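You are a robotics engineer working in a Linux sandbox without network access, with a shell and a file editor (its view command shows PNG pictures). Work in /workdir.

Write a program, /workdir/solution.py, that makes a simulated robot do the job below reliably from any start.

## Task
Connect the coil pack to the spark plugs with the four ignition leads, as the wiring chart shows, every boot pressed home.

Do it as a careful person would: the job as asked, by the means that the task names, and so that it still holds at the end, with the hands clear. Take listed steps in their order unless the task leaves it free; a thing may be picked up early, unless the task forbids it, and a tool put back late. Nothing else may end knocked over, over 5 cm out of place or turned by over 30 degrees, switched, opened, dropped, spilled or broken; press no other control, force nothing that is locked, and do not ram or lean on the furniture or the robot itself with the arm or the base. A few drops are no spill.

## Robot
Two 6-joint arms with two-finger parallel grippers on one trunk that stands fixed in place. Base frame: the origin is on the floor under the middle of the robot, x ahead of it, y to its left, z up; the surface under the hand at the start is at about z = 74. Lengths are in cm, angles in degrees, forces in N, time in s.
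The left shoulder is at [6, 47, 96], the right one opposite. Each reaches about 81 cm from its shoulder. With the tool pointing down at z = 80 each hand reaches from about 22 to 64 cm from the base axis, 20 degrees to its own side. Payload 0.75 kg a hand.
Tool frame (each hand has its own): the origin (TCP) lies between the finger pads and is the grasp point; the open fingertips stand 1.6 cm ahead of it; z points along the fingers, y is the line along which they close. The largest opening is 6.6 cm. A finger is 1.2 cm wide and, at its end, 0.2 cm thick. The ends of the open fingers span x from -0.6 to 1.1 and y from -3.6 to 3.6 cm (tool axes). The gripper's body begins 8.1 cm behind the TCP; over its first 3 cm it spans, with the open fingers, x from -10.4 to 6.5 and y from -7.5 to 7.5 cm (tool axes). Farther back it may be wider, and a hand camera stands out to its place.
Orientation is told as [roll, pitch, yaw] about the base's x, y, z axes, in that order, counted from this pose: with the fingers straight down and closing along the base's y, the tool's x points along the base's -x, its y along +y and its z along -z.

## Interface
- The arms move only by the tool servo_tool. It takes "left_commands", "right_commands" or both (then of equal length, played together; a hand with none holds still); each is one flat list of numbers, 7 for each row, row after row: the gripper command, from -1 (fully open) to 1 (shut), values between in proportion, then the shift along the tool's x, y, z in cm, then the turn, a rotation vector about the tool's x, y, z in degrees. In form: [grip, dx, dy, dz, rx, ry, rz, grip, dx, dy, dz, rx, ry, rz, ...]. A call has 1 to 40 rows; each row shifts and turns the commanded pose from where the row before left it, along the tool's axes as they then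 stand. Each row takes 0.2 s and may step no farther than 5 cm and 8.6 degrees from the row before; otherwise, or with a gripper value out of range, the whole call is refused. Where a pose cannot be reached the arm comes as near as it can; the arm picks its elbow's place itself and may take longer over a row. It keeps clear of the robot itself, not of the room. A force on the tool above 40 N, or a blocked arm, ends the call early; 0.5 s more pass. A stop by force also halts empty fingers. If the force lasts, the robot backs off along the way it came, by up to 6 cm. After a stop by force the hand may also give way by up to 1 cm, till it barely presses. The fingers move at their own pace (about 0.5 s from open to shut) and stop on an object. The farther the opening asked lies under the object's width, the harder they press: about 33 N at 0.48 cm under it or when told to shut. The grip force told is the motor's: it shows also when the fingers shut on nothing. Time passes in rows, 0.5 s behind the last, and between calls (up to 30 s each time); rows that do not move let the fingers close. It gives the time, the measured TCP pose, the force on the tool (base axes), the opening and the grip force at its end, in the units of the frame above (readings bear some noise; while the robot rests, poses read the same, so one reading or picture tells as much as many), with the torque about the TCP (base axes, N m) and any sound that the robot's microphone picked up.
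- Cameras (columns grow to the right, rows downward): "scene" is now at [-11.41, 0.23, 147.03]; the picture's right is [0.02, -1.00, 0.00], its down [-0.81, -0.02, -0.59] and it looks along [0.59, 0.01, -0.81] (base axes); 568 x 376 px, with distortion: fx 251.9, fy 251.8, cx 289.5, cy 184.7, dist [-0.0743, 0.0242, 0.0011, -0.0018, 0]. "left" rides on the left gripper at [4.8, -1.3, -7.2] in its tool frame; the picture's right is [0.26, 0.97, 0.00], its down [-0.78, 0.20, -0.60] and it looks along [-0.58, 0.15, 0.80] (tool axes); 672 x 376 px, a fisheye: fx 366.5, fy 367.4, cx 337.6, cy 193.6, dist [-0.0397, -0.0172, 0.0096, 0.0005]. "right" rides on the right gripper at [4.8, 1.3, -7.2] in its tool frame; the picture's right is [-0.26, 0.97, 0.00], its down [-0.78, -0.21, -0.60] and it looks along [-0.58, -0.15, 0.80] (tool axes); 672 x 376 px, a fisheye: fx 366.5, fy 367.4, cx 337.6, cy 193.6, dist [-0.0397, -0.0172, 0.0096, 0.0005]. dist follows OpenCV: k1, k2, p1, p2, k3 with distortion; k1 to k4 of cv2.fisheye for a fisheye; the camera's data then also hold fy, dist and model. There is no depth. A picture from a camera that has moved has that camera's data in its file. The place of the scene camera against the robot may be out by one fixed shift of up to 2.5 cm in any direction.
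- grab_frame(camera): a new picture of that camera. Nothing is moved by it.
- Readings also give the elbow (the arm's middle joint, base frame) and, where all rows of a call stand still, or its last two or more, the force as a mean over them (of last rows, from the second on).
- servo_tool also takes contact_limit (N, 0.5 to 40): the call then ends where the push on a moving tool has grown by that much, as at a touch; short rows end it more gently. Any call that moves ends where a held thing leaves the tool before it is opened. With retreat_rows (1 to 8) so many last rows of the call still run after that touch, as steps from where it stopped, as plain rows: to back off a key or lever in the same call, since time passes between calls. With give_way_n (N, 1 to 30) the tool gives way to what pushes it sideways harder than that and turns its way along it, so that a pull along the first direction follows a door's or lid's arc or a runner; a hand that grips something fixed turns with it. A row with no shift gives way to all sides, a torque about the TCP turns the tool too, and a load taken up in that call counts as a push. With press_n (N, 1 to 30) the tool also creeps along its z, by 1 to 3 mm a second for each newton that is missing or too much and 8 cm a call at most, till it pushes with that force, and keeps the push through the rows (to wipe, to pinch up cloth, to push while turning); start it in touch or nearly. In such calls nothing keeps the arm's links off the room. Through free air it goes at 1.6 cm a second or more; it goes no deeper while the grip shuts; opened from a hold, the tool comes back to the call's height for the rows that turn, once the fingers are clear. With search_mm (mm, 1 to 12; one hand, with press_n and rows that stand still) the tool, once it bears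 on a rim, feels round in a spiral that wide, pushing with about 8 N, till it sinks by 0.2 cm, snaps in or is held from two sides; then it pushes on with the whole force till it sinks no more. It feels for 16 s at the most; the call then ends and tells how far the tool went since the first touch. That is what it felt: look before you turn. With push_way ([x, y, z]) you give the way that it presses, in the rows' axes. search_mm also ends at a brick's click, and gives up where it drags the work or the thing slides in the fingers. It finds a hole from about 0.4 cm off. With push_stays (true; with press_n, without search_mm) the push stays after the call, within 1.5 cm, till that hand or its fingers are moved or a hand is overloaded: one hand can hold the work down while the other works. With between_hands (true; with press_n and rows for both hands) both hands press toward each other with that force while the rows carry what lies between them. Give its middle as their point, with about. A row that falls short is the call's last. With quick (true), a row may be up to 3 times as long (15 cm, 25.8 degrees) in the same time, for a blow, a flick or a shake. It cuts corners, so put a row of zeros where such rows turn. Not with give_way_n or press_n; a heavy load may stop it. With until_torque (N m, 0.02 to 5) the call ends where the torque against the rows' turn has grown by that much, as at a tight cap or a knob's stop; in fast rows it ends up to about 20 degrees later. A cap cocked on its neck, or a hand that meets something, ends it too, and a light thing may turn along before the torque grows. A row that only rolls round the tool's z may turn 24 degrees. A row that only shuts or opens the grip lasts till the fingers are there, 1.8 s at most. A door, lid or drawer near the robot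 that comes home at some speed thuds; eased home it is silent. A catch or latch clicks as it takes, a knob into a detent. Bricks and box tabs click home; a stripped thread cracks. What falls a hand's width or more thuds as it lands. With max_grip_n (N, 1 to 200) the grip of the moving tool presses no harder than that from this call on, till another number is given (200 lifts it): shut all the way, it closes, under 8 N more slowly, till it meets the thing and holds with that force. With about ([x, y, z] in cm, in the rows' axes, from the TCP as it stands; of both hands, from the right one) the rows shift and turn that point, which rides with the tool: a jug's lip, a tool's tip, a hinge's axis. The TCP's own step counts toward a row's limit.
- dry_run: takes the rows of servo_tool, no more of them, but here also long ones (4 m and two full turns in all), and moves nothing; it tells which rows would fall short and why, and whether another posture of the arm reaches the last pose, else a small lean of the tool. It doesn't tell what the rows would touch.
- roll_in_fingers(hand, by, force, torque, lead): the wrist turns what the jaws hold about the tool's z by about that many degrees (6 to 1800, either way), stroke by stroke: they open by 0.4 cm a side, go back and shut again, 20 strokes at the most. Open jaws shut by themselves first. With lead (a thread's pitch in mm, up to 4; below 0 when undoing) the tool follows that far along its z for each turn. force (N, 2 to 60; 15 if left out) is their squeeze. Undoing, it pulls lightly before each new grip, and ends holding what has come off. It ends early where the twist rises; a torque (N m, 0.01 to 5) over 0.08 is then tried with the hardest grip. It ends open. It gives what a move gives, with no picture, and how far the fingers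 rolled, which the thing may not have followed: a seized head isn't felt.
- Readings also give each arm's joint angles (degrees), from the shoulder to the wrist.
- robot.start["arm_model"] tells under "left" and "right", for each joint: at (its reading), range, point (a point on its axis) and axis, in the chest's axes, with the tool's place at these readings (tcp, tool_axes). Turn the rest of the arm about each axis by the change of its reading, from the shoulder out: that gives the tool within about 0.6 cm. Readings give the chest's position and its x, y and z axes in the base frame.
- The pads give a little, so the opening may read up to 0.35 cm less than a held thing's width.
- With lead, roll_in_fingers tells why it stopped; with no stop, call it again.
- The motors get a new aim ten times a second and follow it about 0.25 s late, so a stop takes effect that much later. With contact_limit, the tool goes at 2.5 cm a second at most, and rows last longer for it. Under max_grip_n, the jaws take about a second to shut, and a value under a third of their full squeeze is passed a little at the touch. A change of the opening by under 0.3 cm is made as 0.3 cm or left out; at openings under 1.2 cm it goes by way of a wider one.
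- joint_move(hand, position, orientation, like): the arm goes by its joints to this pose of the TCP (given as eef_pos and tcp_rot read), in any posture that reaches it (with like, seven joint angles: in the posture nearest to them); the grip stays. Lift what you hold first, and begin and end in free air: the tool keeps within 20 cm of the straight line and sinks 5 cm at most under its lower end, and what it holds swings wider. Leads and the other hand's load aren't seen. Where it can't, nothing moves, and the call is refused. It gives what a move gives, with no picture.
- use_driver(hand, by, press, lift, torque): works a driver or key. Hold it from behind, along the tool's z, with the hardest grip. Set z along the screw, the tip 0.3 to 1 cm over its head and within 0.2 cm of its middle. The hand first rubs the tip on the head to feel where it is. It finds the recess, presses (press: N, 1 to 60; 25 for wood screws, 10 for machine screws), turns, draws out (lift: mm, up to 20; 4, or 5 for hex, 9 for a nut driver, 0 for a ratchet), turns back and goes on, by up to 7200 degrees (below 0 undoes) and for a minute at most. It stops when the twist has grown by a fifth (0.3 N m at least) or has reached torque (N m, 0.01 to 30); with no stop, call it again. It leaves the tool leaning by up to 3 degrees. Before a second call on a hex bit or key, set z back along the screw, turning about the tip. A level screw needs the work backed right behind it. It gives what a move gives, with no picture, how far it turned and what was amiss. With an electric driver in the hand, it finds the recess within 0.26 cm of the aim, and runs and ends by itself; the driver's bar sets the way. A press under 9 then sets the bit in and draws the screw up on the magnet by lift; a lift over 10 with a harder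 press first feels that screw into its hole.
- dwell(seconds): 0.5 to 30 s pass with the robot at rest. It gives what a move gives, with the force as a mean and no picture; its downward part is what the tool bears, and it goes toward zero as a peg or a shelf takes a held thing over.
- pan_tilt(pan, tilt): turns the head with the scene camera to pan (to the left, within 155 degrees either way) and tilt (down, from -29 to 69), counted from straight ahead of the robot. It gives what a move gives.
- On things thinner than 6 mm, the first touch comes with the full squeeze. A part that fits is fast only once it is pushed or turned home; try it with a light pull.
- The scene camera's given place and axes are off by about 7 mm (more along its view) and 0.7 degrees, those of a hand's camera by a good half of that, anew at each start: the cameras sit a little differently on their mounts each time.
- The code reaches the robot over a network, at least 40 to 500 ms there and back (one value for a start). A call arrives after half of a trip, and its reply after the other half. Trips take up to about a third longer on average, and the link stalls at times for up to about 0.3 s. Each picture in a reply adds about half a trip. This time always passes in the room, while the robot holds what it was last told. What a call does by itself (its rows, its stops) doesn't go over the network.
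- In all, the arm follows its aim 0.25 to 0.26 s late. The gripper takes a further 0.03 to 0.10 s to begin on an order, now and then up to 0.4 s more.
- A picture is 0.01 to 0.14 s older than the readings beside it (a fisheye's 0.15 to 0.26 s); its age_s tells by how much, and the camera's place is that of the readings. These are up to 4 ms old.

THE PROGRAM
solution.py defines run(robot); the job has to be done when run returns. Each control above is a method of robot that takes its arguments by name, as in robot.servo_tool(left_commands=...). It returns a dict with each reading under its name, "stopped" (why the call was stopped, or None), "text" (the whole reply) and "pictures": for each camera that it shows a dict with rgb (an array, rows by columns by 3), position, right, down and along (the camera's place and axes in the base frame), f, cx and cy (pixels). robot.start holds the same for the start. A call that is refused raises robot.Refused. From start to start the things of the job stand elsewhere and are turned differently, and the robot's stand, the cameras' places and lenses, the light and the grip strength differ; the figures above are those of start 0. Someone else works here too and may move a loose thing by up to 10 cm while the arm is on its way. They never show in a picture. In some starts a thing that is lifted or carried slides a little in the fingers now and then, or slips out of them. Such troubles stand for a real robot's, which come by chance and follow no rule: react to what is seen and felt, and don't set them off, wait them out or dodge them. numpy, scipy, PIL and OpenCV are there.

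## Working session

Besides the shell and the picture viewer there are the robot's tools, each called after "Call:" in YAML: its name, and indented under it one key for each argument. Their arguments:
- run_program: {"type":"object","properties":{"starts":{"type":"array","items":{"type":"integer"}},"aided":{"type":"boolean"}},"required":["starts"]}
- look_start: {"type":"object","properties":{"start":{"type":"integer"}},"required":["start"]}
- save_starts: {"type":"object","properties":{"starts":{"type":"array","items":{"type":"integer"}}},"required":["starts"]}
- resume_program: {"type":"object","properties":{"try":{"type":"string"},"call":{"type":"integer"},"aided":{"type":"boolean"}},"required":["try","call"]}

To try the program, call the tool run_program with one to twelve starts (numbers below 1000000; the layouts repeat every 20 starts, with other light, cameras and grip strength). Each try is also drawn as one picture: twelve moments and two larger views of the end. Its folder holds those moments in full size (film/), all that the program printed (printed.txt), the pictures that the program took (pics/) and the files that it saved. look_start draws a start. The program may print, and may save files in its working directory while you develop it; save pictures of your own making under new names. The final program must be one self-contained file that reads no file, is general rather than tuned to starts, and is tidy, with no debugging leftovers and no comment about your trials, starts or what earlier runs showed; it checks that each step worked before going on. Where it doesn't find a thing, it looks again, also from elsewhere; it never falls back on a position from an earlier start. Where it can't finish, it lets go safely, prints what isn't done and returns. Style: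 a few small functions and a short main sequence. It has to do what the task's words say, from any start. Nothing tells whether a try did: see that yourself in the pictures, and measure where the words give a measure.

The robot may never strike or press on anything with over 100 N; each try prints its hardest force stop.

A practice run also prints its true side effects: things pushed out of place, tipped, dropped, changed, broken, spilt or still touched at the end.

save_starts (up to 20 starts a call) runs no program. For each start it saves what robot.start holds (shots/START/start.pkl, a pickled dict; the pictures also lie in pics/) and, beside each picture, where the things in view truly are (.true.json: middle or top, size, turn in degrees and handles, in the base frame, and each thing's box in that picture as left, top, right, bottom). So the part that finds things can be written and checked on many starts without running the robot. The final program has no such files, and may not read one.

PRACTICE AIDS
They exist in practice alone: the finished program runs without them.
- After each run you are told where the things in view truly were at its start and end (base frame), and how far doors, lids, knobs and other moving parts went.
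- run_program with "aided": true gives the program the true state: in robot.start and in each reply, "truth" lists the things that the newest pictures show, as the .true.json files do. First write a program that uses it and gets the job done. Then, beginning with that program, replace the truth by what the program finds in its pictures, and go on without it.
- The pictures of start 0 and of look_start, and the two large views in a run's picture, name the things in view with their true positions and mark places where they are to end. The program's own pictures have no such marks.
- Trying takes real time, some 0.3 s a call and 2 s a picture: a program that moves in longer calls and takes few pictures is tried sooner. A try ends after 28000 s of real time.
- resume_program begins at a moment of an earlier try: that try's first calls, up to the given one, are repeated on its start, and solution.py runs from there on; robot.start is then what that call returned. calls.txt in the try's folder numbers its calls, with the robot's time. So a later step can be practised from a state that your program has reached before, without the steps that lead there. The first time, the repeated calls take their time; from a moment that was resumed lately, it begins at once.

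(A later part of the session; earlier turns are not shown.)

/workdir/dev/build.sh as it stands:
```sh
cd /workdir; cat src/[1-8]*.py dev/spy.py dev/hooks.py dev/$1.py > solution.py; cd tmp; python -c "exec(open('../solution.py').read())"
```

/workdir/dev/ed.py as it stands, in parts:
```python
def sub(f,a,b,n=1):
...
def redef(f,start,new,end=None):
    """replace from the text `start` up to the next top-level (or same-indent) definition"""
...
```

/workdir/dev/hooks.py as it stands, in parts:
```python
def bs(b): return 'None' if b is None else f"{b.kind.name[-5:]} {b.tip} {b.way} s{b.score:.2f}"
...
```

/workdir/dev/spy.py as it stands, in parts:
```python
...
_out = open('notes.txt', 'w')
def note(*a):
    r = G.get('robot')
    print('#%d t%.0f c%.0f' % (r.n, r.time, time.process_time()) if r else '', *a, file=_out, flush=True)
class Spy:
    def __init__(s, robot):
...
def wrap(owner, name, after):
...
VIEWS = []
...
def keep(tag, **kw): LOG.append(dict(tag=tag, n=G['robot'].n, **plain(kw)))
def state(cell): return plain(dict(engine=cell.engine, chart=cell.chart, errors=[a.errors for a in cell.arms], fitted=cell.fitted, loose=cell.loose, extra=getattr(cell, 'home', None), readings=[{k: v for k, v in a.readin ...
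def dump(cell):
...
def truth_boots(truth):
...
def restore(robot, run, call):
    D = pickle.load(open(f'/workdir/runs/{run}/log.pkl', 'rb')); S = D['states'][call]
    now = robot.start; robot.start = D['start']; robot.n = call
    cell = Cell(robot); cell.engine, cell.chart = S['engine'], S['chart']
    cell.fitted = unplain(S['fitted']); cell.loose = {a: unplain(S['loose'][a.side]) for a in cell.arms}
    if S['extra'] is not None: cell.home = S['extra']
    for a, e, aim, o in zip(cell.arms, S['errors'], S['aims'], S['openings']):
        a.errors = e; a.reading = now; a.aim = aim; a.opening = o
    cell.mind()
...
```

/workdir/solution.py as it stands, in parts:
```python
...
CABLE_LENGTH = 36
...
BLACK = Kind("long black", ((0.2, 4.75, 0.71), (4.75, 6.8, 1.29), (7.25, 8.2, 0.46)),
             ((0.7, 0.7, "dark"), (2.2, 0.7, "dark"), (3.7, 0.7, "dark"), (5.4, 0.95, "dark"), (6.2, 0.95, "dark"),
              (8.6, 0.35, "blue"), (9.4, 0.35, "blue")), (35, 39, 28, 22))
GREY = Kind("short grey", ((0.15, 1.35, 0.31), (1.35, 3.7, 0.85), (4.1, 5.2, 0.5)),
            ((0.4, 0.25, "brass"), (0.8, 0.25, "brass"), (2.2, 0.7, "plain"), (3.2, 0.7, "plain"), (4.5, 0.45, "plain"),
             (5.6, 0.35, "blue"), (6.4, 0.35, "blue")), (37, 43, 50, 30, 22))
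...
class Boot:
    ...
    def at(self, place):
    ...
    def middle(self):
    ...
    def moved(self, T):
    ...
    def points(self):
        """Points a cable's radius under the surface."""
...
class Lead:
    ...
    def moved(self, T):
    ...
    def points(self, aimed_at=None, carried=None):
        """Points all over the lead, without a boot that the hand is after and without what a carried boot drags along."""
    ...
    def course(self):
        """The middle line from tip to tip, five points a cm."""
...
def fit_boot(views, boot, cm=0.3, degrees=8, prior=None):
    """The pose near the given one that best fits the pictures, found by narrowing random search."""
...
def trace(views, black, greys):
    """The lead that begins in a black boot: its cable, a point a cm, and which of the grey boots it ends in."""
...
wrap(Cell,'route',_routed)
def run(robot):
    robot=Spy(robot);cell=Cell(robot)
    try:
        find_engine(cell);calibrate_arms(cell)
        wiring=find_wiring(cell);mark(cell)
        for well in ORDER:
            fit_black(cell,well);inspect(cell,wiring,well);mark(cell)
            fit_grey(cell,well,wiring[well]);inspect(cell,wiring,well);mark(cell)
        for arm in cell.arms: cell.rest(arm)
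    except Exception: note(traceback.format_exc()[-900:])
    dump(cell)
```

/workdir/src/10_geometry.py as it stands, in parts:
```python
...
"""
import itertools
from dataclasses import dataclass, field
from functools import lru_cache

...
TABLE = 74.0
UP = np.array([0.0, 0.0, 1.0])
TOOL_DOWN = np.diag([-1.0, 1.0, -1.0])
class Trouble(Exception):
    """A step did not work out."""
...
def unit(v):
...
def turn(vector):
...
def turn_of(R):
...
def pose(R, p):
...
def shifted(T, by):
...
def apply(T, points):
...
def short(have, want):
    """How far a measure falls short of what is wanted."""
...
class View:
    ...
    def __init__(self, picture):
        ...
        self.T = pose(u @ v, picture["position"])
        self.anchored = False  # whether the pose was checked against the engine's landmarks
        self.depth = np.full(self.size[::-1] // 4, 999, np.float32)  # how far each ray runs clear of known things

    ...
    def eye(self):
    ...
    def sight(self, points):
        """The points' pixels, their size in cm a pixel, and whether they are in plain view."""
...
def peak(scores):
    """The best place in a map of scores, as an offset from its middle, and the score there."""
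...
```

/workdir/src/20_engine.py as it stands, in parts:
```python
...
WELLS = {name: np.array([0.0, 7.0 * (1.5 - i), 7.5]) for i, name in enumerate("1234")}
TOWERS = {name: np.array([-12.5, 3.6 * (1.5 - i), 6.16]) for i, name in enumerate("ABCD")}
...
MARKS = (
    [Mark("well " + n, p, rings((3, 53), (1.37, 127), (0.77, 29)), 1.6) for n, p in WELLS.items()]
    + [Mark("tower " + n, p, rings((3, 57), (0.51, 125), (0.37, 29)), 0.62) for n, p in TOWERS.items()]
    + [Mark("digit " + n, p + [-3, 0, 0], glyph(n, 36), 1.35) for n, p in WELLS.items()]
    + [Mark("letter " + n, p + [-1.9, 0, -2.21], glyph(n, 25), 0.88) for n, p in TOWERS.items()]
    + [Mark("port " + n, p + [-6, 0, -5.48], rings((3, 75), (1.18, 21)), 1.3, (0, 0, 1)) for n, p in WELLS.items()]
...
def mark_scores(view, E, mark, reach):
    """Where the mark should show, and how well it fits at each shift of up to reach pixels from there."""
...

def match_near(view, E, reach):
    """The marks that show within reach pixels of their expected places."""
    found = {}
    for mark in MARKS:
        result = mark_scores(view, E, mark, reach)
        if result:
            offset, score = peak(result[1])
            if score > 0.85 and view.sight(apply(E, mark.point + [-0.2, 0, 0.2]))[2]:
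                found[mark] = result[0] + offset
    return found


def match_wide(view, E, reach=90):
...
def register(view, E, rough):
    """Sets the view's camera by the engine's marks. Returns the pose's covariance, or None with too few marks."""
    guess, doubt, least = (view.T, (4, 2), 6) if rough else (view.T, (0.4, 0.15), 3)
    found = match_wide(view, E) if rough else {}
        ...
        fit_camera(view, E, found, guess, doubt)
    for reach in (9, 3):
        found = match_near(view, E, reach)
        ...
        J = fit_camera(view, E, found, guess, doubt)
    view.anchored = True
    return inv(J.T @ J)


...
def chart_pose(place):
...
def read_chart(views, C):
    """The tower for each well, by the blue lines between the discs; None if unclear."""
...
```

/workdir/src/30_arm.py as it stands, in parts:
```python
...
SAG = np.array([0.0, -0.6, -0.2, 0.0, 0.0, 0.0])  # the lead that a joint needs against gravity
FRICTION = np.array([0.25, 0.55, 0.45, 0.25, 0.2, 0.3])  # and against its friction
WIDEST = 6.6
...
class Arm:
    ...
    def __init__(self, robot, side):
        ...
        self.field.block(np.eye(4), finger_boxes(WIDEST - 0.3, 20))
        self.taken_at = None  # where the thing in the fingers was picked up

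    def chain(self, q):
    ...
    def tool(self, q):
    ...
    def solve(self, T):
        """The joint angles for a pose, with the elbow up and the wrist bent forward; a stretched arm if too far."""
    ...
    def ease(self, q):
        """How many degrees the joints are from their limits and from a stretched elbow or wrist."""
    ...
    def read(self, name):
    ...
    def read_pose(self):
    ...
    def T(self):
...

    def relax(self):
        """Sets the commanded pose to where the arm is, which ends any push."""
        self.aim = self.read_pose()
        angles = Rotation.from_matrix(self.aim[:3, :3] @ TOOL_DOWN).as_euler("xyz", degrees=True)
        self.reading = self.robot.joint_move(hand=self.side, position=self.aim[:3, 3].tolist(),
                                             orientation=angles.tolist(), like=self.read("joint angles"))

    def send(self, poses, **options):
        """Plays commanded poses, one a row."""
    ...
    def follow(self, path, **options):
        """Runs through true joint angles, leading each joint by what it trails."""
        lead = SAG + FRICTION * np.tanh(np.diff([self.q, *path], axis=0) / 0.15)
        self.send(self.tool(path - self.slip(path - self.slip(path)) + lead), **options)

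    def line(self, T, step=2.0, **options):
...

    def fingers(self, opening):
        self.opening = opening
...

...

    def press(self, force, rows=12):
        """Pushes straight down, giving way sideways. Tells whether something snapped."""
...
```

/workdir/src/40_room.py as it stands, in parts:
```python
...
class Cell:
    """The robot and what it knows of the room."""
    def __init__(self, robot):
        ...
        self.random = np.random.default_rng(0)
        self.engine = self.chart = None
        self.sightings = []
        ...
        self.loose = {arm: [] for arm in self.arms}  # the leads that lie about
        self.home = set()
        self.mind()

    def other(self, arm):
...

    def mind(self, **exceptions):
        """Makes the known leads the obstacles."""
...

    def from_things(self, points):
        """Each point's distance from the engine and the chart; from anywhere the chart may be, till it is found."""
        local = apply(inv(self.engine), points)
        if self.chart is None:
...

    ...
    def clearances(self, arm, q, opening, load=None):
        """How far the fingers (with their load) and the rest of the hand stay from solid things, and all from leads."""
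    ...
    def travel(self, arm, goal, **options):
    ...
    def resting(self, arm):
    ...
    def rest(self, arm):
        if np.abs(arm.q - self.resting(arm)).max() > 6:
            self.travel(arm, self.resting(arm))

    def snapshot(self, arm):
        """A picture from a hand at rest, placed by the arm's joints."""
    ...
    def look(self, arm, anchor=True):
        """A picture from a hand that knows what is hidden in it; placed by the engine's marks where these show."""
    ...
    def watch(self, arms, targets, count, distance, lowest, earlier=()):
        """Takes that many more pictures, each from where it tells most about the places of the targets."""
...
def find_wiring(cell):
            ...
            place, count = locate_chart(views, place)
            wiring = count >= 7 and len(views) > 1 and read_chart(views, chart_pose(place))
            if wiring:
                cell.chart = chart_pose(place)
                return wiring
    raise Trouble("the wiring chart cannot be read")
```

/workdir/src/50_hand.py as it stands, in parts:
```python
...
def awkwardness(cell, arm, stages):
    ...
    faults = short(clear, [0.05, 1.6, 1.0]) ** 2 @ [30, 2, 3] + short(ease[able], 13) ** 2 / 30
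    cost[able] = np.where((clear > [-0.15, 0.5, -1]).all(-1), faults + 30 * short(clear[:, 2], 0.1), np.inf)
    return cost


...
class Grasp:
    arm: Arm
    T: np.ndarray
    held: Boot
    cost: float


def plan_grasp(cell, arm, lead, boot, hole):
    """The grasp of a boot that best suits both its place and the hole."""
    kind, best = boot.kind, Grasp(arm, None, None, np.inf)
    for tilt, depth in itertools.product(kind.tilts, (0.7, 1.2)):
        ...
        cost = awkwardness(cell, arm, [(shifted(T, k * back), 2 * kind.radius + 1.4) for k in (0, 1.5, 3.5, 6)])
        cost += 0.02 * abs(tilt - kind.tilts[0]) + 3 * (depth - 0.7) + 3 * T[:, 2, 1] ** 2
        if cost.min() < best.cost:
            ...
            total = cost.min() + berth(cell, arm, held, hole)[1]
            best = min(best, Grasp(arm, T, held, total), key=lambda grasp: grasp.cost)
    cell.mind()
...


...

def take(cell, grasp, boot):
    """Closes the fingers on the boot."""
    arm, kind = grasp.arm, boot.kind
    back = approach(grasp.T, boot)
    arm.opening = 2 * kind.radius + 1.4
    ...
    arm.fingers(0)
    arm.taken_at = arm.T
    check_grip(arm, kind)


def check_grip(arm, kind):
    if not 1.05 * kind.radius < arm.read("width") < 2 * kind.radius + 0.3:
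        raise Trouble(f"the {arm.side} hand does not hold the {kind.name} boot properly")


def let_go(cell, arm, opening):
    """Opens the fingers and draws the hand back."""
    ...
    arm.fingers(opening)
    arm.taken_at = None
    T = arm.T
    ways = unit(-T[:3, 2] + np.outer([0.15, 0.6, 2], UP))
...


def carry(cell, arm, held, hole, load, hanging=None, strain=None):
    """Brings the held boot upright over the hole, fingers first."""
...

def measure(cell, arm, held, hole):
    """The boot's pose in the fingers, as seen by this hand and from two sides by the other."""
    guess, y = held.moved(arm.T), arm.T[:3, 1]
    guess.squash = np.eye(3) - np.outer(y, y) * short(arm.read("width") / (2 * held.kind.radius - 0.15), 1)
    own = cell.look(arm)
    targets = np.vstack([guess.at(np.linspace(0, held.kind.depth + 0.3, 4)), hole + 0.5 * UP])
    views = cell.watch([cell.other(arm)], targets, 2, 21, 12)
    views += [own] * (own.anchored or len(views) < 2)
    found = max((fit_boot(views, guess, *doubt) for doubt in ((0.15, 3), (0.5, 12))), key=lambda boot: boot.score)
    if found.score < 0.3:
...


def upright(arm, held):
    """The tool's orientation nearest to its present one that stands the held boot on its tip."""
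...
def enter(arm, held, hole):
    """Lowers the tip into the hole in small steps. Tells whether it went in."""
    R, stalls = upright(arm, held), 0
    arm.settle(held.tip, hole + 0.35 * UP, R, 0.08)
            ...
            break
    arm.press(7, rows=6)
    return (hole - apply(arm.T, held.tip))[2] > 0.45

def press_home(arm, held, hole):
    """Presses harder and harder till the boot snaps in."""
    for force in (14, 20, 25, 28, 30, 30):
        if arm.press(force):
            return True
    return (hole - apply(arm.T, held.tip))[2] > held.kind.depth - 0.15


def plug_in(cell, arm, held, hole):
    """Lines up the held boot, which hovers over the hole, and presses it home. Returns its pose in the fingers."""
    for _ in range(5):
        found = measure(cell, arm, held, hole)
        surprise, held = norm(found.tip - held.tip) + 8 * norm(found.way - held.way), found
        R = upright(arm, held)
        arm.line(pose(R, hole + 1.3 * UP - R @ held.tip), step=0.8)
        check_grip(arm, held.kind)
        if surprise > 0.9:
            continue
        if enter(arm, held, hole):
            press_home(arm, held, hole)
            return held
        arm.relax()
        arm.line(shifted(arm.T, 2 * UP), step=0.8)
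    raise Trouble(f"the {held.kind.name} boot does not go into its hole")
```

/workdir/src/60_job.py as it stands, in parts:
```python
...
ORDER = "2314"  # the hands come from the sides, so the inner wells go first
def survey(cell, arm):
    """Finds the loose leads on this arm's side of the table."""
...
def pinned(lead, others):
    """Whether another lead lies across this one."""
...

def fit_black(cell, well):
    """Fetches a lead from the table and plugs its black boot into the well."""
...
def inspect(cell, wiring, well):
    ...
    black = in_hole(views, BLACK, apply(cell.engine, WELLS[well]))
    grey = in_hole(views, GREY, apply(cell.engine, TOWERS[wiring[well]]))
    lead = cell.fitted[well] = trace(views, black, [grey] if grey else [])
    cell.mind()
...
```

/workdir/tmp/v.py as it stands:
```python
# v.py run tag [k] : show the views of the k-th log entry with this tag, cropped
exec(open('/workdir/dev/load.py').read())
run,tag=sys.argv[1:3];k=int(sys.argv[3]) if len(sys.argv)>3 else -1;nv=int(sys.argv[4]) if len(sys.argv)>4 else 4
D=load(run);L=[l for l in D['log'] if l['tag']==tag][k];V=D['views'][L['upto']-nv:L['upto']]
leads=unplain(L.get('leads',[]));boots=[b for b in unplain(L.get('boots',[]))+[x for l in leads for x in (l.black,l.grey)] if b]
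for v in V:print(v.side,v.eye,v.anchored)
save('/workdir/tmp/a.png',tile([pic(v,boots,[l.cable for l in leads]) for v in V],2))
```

View /workdir/tmp/a.png

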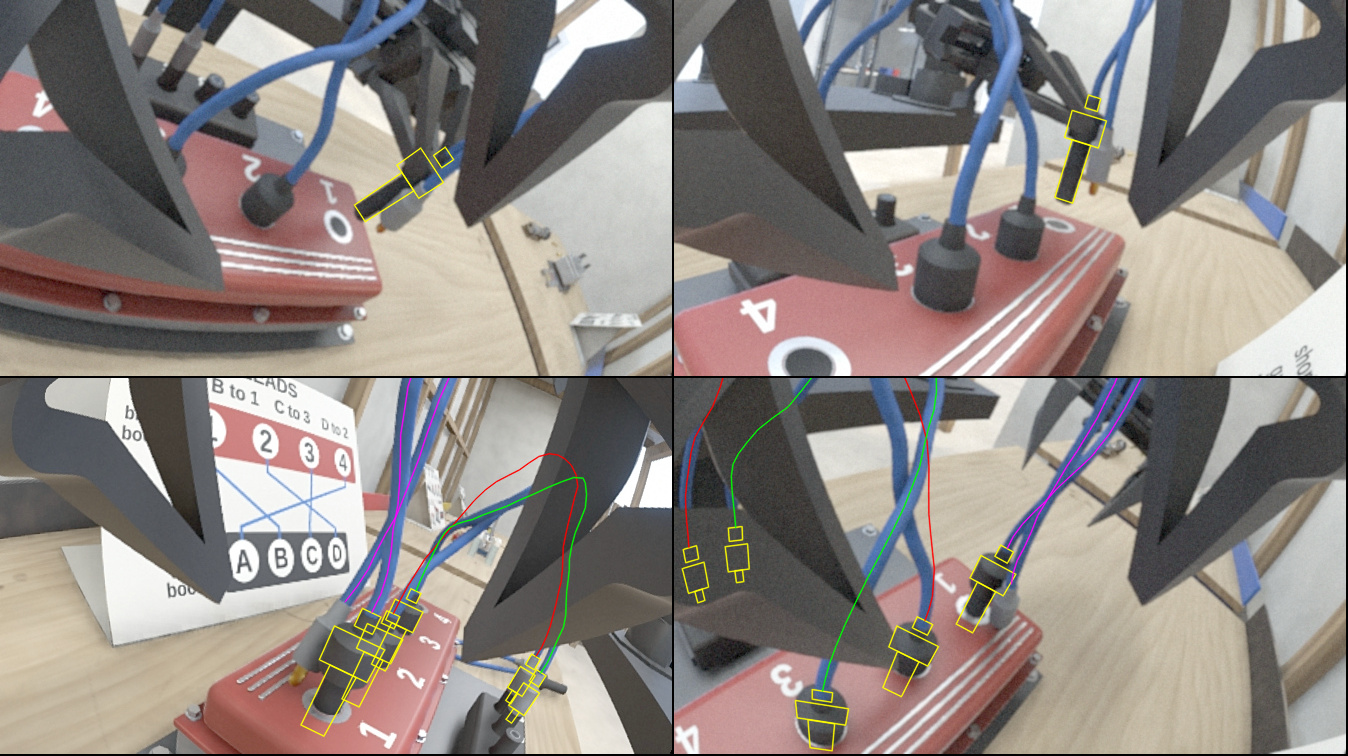

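```bash
cd /workdir; python - <<'E'
exec(open('dev/ed.py').read())
# anchoring
redef('src/20_engine.py','def match_near','''def match_near(view, E, reach):
    """The marks that show within reach cm of their expected places."""
    found = {}
    for mark in MARKS:
        _, scale, seen = view.sight(apply(E, mark.point + [-0.2, 0, 0.2]))
        result = seen and mark_scores(view, E, mark, int(np.clip(reach / scale, 3, 25)))
        if result:
            offset, score = peak(result[1])
            if score > 0.83:
                found[mark] = result[0] + offset
    return found
''')
sub('src/20_engine.py','(0.4, 0.15), 3)','(0.3, 0.12), 1)')
sub('src/20_engine.py','for reach in (9, 3):','for reach in (0.7 if rough else 0.45, 0.2):')
sub('src/20_engine.py','    view.anchored = True\n','')
sub('src/10_geometry.py',"        self.anchored = False  # whether the pose was checked against the engine's landmarks\n",'')
# arm
sub('src/30_arm.py',"        self.taken_at = None  # where the thing in the fingers was picked up\n","        self.trail = None  # the postures since the thing in the fingers was picked up\n")
redef('src/30_arm.py','    def relax','''    def relax(self):
        """Sets the commanded pose to where the arm is, which ends any push."""
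        self.aim = self.read_pose()
        angles = Rotation.from_matrix(self.aim[:3, :3] @ TOOL_DOWN).as_euler("xyz", degrees=True)
        with suppress(self.robot.Refused):
            self.reading = self.robot.joint_move(hand=self.side, position=self.aim[:3, 3].tolist(),
                                                 orientation=angles.tolist(), like=self.read("joint angles"))
''')
sub('src/10_geometry.py','import itertools\n','import itertools\nfrom contextlib import suppress\n')
sub('src/30_arm.py','''        lead = SAG + FRICTION * np.tanh''','''        if self.trail:
            self.trail += list(path)
        lead = SAG + FRICTION * np.tanh''')
sub('src/30_arm.py','''    def fingers(self''','''    def retrace(self):
        """Goes back the way it came since it picked something up."""
        trail, self.trail = np.array(self.trail), None
        self.follow(trail[np.abs(trail - self.q).max(1).argmin()::-1])

    def fingers(self''')
redef('src/30_arm.py','    def press','''    def press(self, force, rock=np.zeros(3)):
        """Pushes straight down, giving way sideways, and rocks by a rotation vector. Tells whether something snapped."""
        shares = np.r_[0, 0, 0, np.linspace(0, 1, 8), 0.7, 0.3, 0, 0] if rock.any() else np.zeros(6)
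        R, p = self.aim[:3, :3], self.aim[:3, 3]
        self.send([pose(turn(share * rock) @ R, p) for share in shares], press_n=force, push_way=(-UP @ R).tolist(),
                  give_way_n=1)
        self.aim = self.read_pose()
        return "snap" in str(self.reading.get("heard"))
''')
# room
sub('src/40_room.py','''        self.home = set()
''','''        self.home = set()  # the wells and towers whose boots are pressed home
        self.mishaps = []  # the tool poses at which something went wrong
''')
sub('src/40_room.py','''    def mind(self''','''    def hole(self, name):
        return apply(self.engine, {**WELLS, **TOWERS}[name])

    def mind(self''')
# hand
sub('src/50_hand.py','''    cost[able] = np.where(''','''    for mishap in cell.mishaps:
        off = inv(mishap) @ stages[0][0][able]
        faults += 4 * (norm(off[:, :3, 3], axis=-1) < 9) * np.exp(-(norm(turn_of(off[:, :3, :3]), axis=-1) / 18) ** 2)
    cost[able] = np.where(''')
sub('src/50_hand.py','    arm.taken_at = arm.T\n    check_grip(arm, kind)\n','    check_grip(arm, kind)\n    arm.trail = [arm.q]\n')
redef('src/50_hand.py','def check_grip','''def check_grip(arm, kind):
    if not 1.05 * kind.radius < arm.read("width") < 2 * kind.radius + 0.3:
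        raise Trouble(f"the {arm.side} hand does not hold the {kind.name} boot properly")
''')
sub('src/50_hand.py','    arm.taken_at = None\n','    arm.trail = None\n')
redef('src/50_hand.py','def measure','''def measure(cell, arm, held, hole):
    """The boot's pose in the fingers, as seen by this hand and from two sides by the other."""
    guess, y = held.moved(arm.T), arm.T[:3, 1]
    guess.squash = np.eye(3) - np.outer(y, y) * short(arm.read("width") / (2 * held.kind.radius - 0.15), 1)
    targets = np.vstack([guess.at(np.linspace(0, held.kind.depth + 0.3, 4)), hole + 0.5 * UP])
    views = cell.watch([cell.other(arm)], targets, 2, 21, 12, [cell.look(arm)])
    found = max((fit_boot(views, guess, *doubt) for doubt in ((0.15, 3), (0.5, 12))), key=lambda boot: boot.score)
    return found.moved(inv(arm.T))
''')
redef('src/50_hand.py','def upright','''def lean(arm, held):
    """The rotation vector that stands the held boot on its tip."""
    return np.degrees(np.cross(arm.T[:3, :3] @ held.way, -UP))
''')
sub('src/50_hand.py','R, stalls = upright(arm, held), 0','R, stalls = turn(lean(arm, held)) @ arm.T[:3, :3], 0')
sub('src/50_hand.py','arm.press(7, rows=6)','arm.press(7)')
redef('src/50_hand.py','def press_home','''def press_home(arm, held, hole):
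    """Presses harder and harder till the boot snaps in. The wrist yields and would jam it, so it rocks back upright."""
    for force in (14, 20, 25, 30, 30, 30):
        if arm.press(force, 1.5 * lean(arm, held)):
            return
    if (hole - apply(arm.T, held.tip))[2] < held.kind.depth - 0.1:
        raise Trouble(f"the {held.kind.name} boot does not snap in")
''')
redef('src/50_hand.py','def plug_in','''def plug_in(cell, arm, held, hole):
    """Lines up the held boot, which hovers over the hole, and presses it home."""
    for _ in range(5):
        found = measure(cell, arm, held, hole)
        if found.score < 0.3:
            continue
        surprise, held = norm(found.tip - held.tip) + 8 * norm(found.way - held.way), found
        R = turn(lean(arm, held)) @ arm.T[:3, :3]
        arm.line(pose(R, hole + 1.3 * UP - R @ held.tip), step=0.8)
        check_grip(arm, held.kind)
        if surprise > 1.1:
            continue
        if enter(arm, held, hole):
            return press_home(arm, held, hole)
        arm.relax()
        arm.line(shifted(arm.T, 2 * UP), step=0.8)
    raise Trouble(f"the {held.kind.name} boot does not go into its hole")
''')
s=open('src/60_job.py').read()
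a=s.index('def fit_black');
s=s[:a]+'''def best_grasp(cell, arms, boots, hole):
    """The best grasp of any of the boots, which come with an extra cost each."""
    options = [plan_grasp(cell, arm, boot, hole, extra) for arm in arms for boot, extra in boots]
    options = [grasp for grasp in options if np.isfinite(grasp.cost)]
    if not options:
        raise Trouble("no boot can be taken")
    return min(options, key=lambda grasp: grasp.cost)


def fit_black(cell, well):
    """Fetches a loose lead and plugs its black boot into the well."""
    hole, arm = cell.hole(well), cell.arms[int(WELLS[well][1] < 0)]
    cell.rest(cell.other(arm))
    leads = survey(cell, arm)
    grasp = best_grasp(cell, [arm], [(lead.black, 50 * pinned(lead, leads)) for lead in leads], hole)
    lead = next(lead for lead in leads if lead.black is grasp.boot)
    take(cell, grasp)
    leads.remove(lead)
    cell.mind()
    load = lead.moved(inv(grasp.T))
    lifts = [shifted(arm.T, 15 * UP + k * unit((arm.shoulder - arm.T[:3, 3]) * [1, 1, 0])) for k in (0, 4, 8)]
    arm.line(max(lifts, key=lambda T: min(arm.ease(arm.solve(T)), 2)), step=1.5)
    check_grip(arm, BLACK)
    carry(cell, arm, grasp.held, hole, load.points()[::2], load.grey and load.grey.tip)
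    lead = cell.fitted[well] = load.moved(arm.T)
    cell.mind(aimed_at=lead.black)
    plug_in(cell, arm, grasp.held, hole)
    cell.home.add(well)
    let_go(cell, arm, 2 * BLACK.radius + 0.9)


def arch(black, grey):
    """The likely course of a cable between two upright boots."""
    t = np.linspace(0, 1, CABLE_LENGTH)[:, None]
    a, b = black.at(BLACK.length), grey.at(GREY.length)
    return a + (b - a) * t * t * (3 - 2 * t) + UP * 2 * t * (1 - t) * np.sqrt(max(31 ** 2 - norm(b - a) ** 2, 0))


def fit_grey(cell, lead, tower):
    """Takes the grey boot of a lead that sits in its well and plugs it into the tower."""
    hole = cell.hole(tower)
    grasp = best_grasp(cell, cell.arms, [(lead.grey, 0)], hole)
    arm, load = grasp.arm, np.vstack([grasp.held.points()[::2], grasp.held.at(np.arange(6.0, 10))])

    def strain(T):
        return short(23, norm(apply(T, load[-1]) - lead.black.at(BLACK.length + 3), axis=-1)) ** 2

    take(cell, grasp)
    cell.mind(carried=lead.grey)
    arm.line(shifted(arm.T, 2.5 * UP), step=0.8)
    carry(cell, arm, grasp.held, hole, load, strain=strain)
    lead.grey = grasp.held.moved(arm.T)
    lead.cable = arch(lead.black, lead.grey)
    cell.mind(aimed_at=lead.grey)
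    plug_in(cell, arm, grasp.held, hole)
    cell.home.add(tower)
    let_go(cell, arm, 2 * GREY.radius + 0.9)


def press_again(cell, boot, name):
    """Presses home a boot that stands in its hole."""
    grasp = best_grasp(cell, cell.arms, [(boot, 0)], cell.hole(name))
    take(cell, grasp)
    press_home(grasp.arm, grasp.held, cell.hole(name))
    cell.home.add(name)
    let_go(cell, grasp.arm, 2 * boot.kind.radius + 0.9)


def in_hole(views, kind, hole):
    """The pose of a boot standing in this hole that best fits the views."""
    def prior(tips, _):
        return -2 * (norm((tips - hole)[:, :2], axis=-1) ** 2 + short(tips[:, 2] - hole[2], -kind.depth - 0.2) ** 2)

    guesses = [Boot(kind, hole - share * kind.depth * UP, -UP) for share in (1, 0.6, 0.3)]
    return max((fit_boot(views, guess, 0.2, 3, prior) for guess in guesses), key=lambda boot: boot.score)


def check_hole(cell, views, kind, name):
    """The boot that stands in this hole, if any, and notes whether it is home. In doubt it looks from nearer."""
    hole = cell.hole(name)
    boot = in_hole(views, kind, hole)
    if boot.score < 0.33 or boot.tip[2] > hole[2] - kind.depth + 0.25:
        boot = in_hole(cell.watch(cell.arms, hole + np.outer([1, 2, 3], UP), 3, 19, 15), kind, hole)
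    missing = boot.tip[2] - hole[2] + kind.depth
    present = boot.score > 0.25 and missing < kind.depth
    cell.home.add(name) if present and missing < (0.4 if name in cell.home else 0.2) else cell.home.discard(name)
    return boot if present else None


def loose_end(cell, views, lead):
    """The grey boot in which the lead's cable ends, from a closer look."""
    way = unit(lead.cable[-1] - lead.cable[-3])
    targets = lead.cable[-1] + np.outer(np.arange(-1, 5), way)
    views = views + cell.watch(cell.arms, targets, 2, 19, 15)
    guesses = [Boot(GREY, lead.cable[-1] + (GREY.length + on) * way, way) for on in (-1, 0, 1)]
    grey = max((fit_boot(views, guess, 0.4, 8) for guess in guesses), key=lambda boot: boot.score)
    return grey if grey.score > 0.3 else None


def inspect(cell, wiring):
    """Looks over the leads on the engine: how they run, and which of their boots are home."""
    if not cell.fitted:
        return
    cell.mind()
    targets = np.vstack([lead.course()[30::20] for lead in cell.fitted.values()])
    views = cell.watch(cell.arms, targets[cell.from_things(targets) > 0], 4, 26, 20)
    for well, lead in list(cell.fitted.items()):
        black, tower = check_hole(cell, views, BLACK, well), wiring[well]
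        if black is None:
            del cell.fitted[well]
            continue
        expected = lead.grey and norm(lead.grey.tip - cell.hole(tower)) < 4
        grey = check_hole(cell, views, GREY, tower) if expected else None
        lead = cell.fitted[well] = trace(views, black, [grey] if grey else [])
        cell.mind()
        lead.grey = grey or loose_end(cell, views, lead)
    cell.mind()
    for arm in cell.arms:
        cell.rest(arm)


def advance(cell, well, tower):
    """Takes the next step toward a lead from this well to this tower."""
    lead = cell.fitted.get(well)
    if lead is None:
        fit_black(cell, well)
    elif well not in cell.home:
        press_again(cell, lead.black, well)
    elif lead.grey is None:
        raise Trouble("the short grey boot is not in sight")
    elif norm(lead.grey.tip - cell.hole(tower) + 0.8 * UP) < 0.8:
        press_again(cell, lead.grey, tower)
    else:
        fit_grey(cell, lead, tower)


def withdraw(cell):
    """Puts back whatever the hands hold, lets go and brings them to rest."""
    for arm in sorted(cell.arms, key=lambda arm: arm.trail is not None):
        with suppress(Trouble):
            arm.relax()
            if arm.trail and arm.read("width") > 0.3:
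                arm.retrace()
        with suppress(Trouble):
            if arm.opening < WIDEST:
                let_go(cell, arm, max(arm.opening, arm.read("width") + 1.5))
        for _ in range(3):
            with suppress(Trouble):
                cell.rest(arm)
                break
            with suppress(Trouble):
                arm.line(shifted(arm.T, 3 * unit(unit(arm.shoulder - arm.T[:3, 3]) + UP)))


def attempt(cell, step, *arguments):
    """Tries a step. Tells whether it worked; if not, the hands are drawn back."""
    try:
        step(cell, *arguments)
        return True
    except Trouble as trouble:
        print("Setback:", trouble)
        cell.mishaps += [arm.T for arm in cell.arms if arm.opening < WIDEST]
        withdraw(cell)
        return False


def undone(cell):
    return [well for well in ORDER if not {well, cell.wiring[well]} <= cell.home]


def connect(cell):
    """Works at one well after the other, looking after each step. A well that gives trouble waits till later."""
    steps = dict.fromkeys(ORDER, 0)
    while undone(cell) and sum(steps.values()) < 30:
        well = min(undone(cell), key=lambda well: steps[well] // 7)
        steps[well] += 1
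        attempt(cell, advance, well, cell.wiring[well])
        attempt(cell, inspect) or attempt(cell, inspect)
'''
s=s.replace('def inspect(cell, wiring):','def inspect(cell):').replace('wiring[well]\n        if black','cell.wiring[well]\n        if black')
open('src/60_job.py','w').write(s)
open('src/90_main.py','w').write('''

def run(robot):
    cell = Cell(robot)
    for step in (find_engine, calibrate_arms, find_wiring):
        if not any(attempt(cell, step) for _ in range(3)):
            print("Not done: no lead is connected.")
            return
    connect(cell)
    withdraw(cell)
    for well in undone(cell):
        print(f"Not done: the lead from tower {cell.wiring[well]} to plug {well}.")
''')
sub('src/40_room.py','self.engine = self.chart = None','self.engine = self.chart = self.wiring = None')
sub('src/40_room.py','''            wiring = count >= 7 and len(views) > 1 and read_chart(views, chart_pose(place))
            if wiring:
                cell.chart = chart_pose(place)
                return wiring
''','''            cell.wiring = count >= 7 and len(views) > 1 and read_chart(views, chart_pose(place))
            if cell.wiring:
                cell.chart = chart_pose(place)
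                return
''')
sub('src/50_hand.py','''    arm: Arm
    T: np.ndarray''','''    arm: Arm
    boot: Boot
    T: np.ndarray''')
sub('src/50_hand.py','def plan_grasp(cell, arm, lead, boot, hole):','def plan_grasp(cell, arm, boot, hole, extra):')
sub('src/50_hand.py','Grasp(arm, None, None, np.inf)','Grasp(arm, boot, None, None, np.inf)')
sub('src/50_hand.py','Grasp(arm, T, held, total)','Grasp(arm, boot, T, held, total)')
sub('src/50_hand.py','cost += 0.02 * abs','cost += extra + 0.02 * abs')
sub('src/50_hand.py','''def take(cell, grasp, boot):
    """Closes the fingers on the boot."""
    arm, kind = grasp.arm, boot.kind
''','''def take(cell, grasp):
    """Closes the fingers on the boot."""
    arm, boot, kind = grasp.arm, grasp.boot, grasp.boot.kind
''')
sub('src/40_room.py','''        if np.abs(arm.q - self.resting(arm)).max() > 6:
            self.travel(arm, self.resting(arm))
''','''        if np.abs(arm.q - self.resting(arm)).max() > 6:
            self.travel(arm, self.resting(arm))
        arm.opening = WIDEST
''')
sub('src/40_room.py','''        """Each point's distance from the engine and the chart; from anywhere the chart may be, till it is found."""
''','''        """Each point's distance from the engine and the chart; from anywhere these may be, till they are found."""
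        if self.engine is None:
            return points[..., 2] - TABLE - 10
''')
open('dev/hooks.py','w').write('''def bs(b): return 'None' if b is None else f"{b.kind.name[-5:]} {b.tip.round(1)} {b.way} s{b.score:.2f}"
def ls(l): return f"[{bs(l.black)} -> {bs(l.grey)} n{len(l.cable)} top{l.cable[:,2].max():.0f}]"
def hd(arm,T): z=T[:3,2];return f"head {np.degrees(np.arctan2(z[1],z[0])):.0f} pitch {-np.degrees(np.arcsin(z[2])):.0f} q{arm.solve(T).round()}"
def tr(kind,near):
    B=[b for b in truth_boots(G['robot'].truth) if b[0] in kind.name]
    if not B:return ''
    k,c,d=min(B,key=lambda b:norm(b[1]-near));return f"true {c+d*(3.5 if kind is BLACK else 2)-near} {d}"
g=globals()
def mark(cell): STATES[cell.robot.n]=state(cell);dump(cell)
def before(name,f):
    h=g[name]
    def w(*a,**k): f(*a,**k);return h(*a,**k)
    g[name]=w
def print(*a,**k):
    import builtins
    builtins.print(*a,**k)
    if 'file' not in k: note('PRINT',*a)
before('advance',lambda cell,well,tower:(note('STEP',well,tower,sorted(cell.home)),mark(cell)))
wrap(g,'find_wiring',lambda r,cell:note('wiring',cell.wiring,len(VIEWS),'engine',cell.engine[:2,3],'chart',cell.chart[:2,3],turn_of(cell.chart[:3,:3])[2].round()))
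wrap(g,'survey',lambda r,cell,arm,*a:([note(' survey',len(VIEWS),ls(l),pinned(l,r)) for l in r],keep('survey',leads=r,upto=len(VIEWS))))
wrap(g,'plan_grasp',lambda r,cell,arm,*a:note(' plan',arm.side,'%.1f'%r.cost,'' if r.T is None else hd(arm,r.T)+f" {r.held.way} {r.held.middle[2]:.1f}"))
wrap(g,'look_again',lambda r,cell,arm,boot:(note(' again',len(VIEWS),None if r is None else f"{r.middle-boot.middle} {r.way-boot.way} {r.score:.2f}"),keep('again',boots=[boot,r],upto=len(VIEWS))))
wrap(g,'take',lambda r,cell,grasp:note(' took',grasp.arm.T[:3,3]-grasp.T[:3,3],'w',grasp.arm.read('width'),grasp.arm.read('grasp_force')))
wrap(g,'carry',lambda r,cell,arm,held,hole,*a,**k:note(' carried',hd(arm,arm.T),apply(arm.T,held.tip)-hole,'w',arm.read('width')))
wrap(g,'measure',lambda r,cell,arm,held,hole:(note(' measured',len(VIEWS),r.tip-held.tip,r.way-held.way,'%.2f'%r.score,'at',apply(arm.T,r.tip)-hole,arm.T[:3,:3]@r.way,tr(held.kind,hole)),keep('measure',boots=[r.moved(arm.T)],hole=hole,upto=len(VIEWS))))
wrap(g,'enter',lambda r,arm,held,hole:note(' entered',r,apply(arm.T,held.tip)-hole,arm.T[:3,:3]@held.way,arm.read('contact_force'),tr(held.kind,hole)))
wrap(g,'press_home',lambda r,arm,held,hole:note(' pressed',held.kind.name[-5:],SENT[-1]['options']['press_n'],apply(arm.T,held.tip)-hole,arm.T[:3,:3]@held.way,arm.read('contact_force'),tr(held.kind,hole)))
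wrap(g,'in_hole',lambda r,views,kind,hole:note(' in_hole',kind.name[-5:],len(VIEWS),f"{r.tip-hole} {r.way} {r.score:.2f}"))
wrap(g,'inspect',lambda r,cell,*a:([note(' inspected',w,len(VIEWS),ls(l)) for w,l in cell.fitted.items() if cell.wiring[w] not in cell.home],keep('inspect',leads=list(cell.fitted.values()),upto=len(VIEWS))))
def _routed(r,cell,arm,goal,load=None,strain=None):
    if r is None: note('  route none',arm.side);return
    c=cell.clearances(arm,r,arm.opening,load).min(0);T=arm.tool(r)
    if load is not None or c[2]<0.8: note('  route',arm.side,len(r),'clear',c,'ease %.0f'%arm.ease(r).min(),'strain %.1f'%(strain(T).max() if strain else 0),'top %.0f'%T[:,2,3].max(),'roll',T[:,2,1].min().round(1),T[:,2,1].max().round(1))
wrap(Cell,'route',_routed)
_init=Cell.__init__
def _cell(self,robot): _init(self,robot);G['cell']=self
Cell.__init__=_cell
''')
open('dev/full.py','w').write('''_run=run
def run(robot):
    try: _run(Spy(robot));note('END',sorted(G['cell'].home))
    except Exception: note('CRASH',traceback.format_exc()[-1200:])
    dump(G['cell'])
''')
sub('dev/build.sh','src/[1-8]*.py','src/[1-9]*.py')
sub('dev/spy.py',"extra=getattr(cell, 'home', None),","extra=set(cell.home), wiring=cell.wiring, mishaps=list(cell.mishaps),")
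sub('dev/spy.py',"    if S['extra'] is not None: cell.home = S['extra']\n","    cell.home = S['extra']; cell.wiring = S['wiring']; cell.mishaps = S['mishaps']\n")
sub('dev/spy.py',"def note(*a):\n    r = G.get('robot')\n    print(","def note(*a):\n    import builtins\n    r = G.get('robot')\n    builtins.print(")
E
sed -i 's/,v.anchored)/)/' tmp/v.py; sh dev/build.sh full; python -m pyflakes solution.py 2>/dev/null | head
```

```text
(no output)
```

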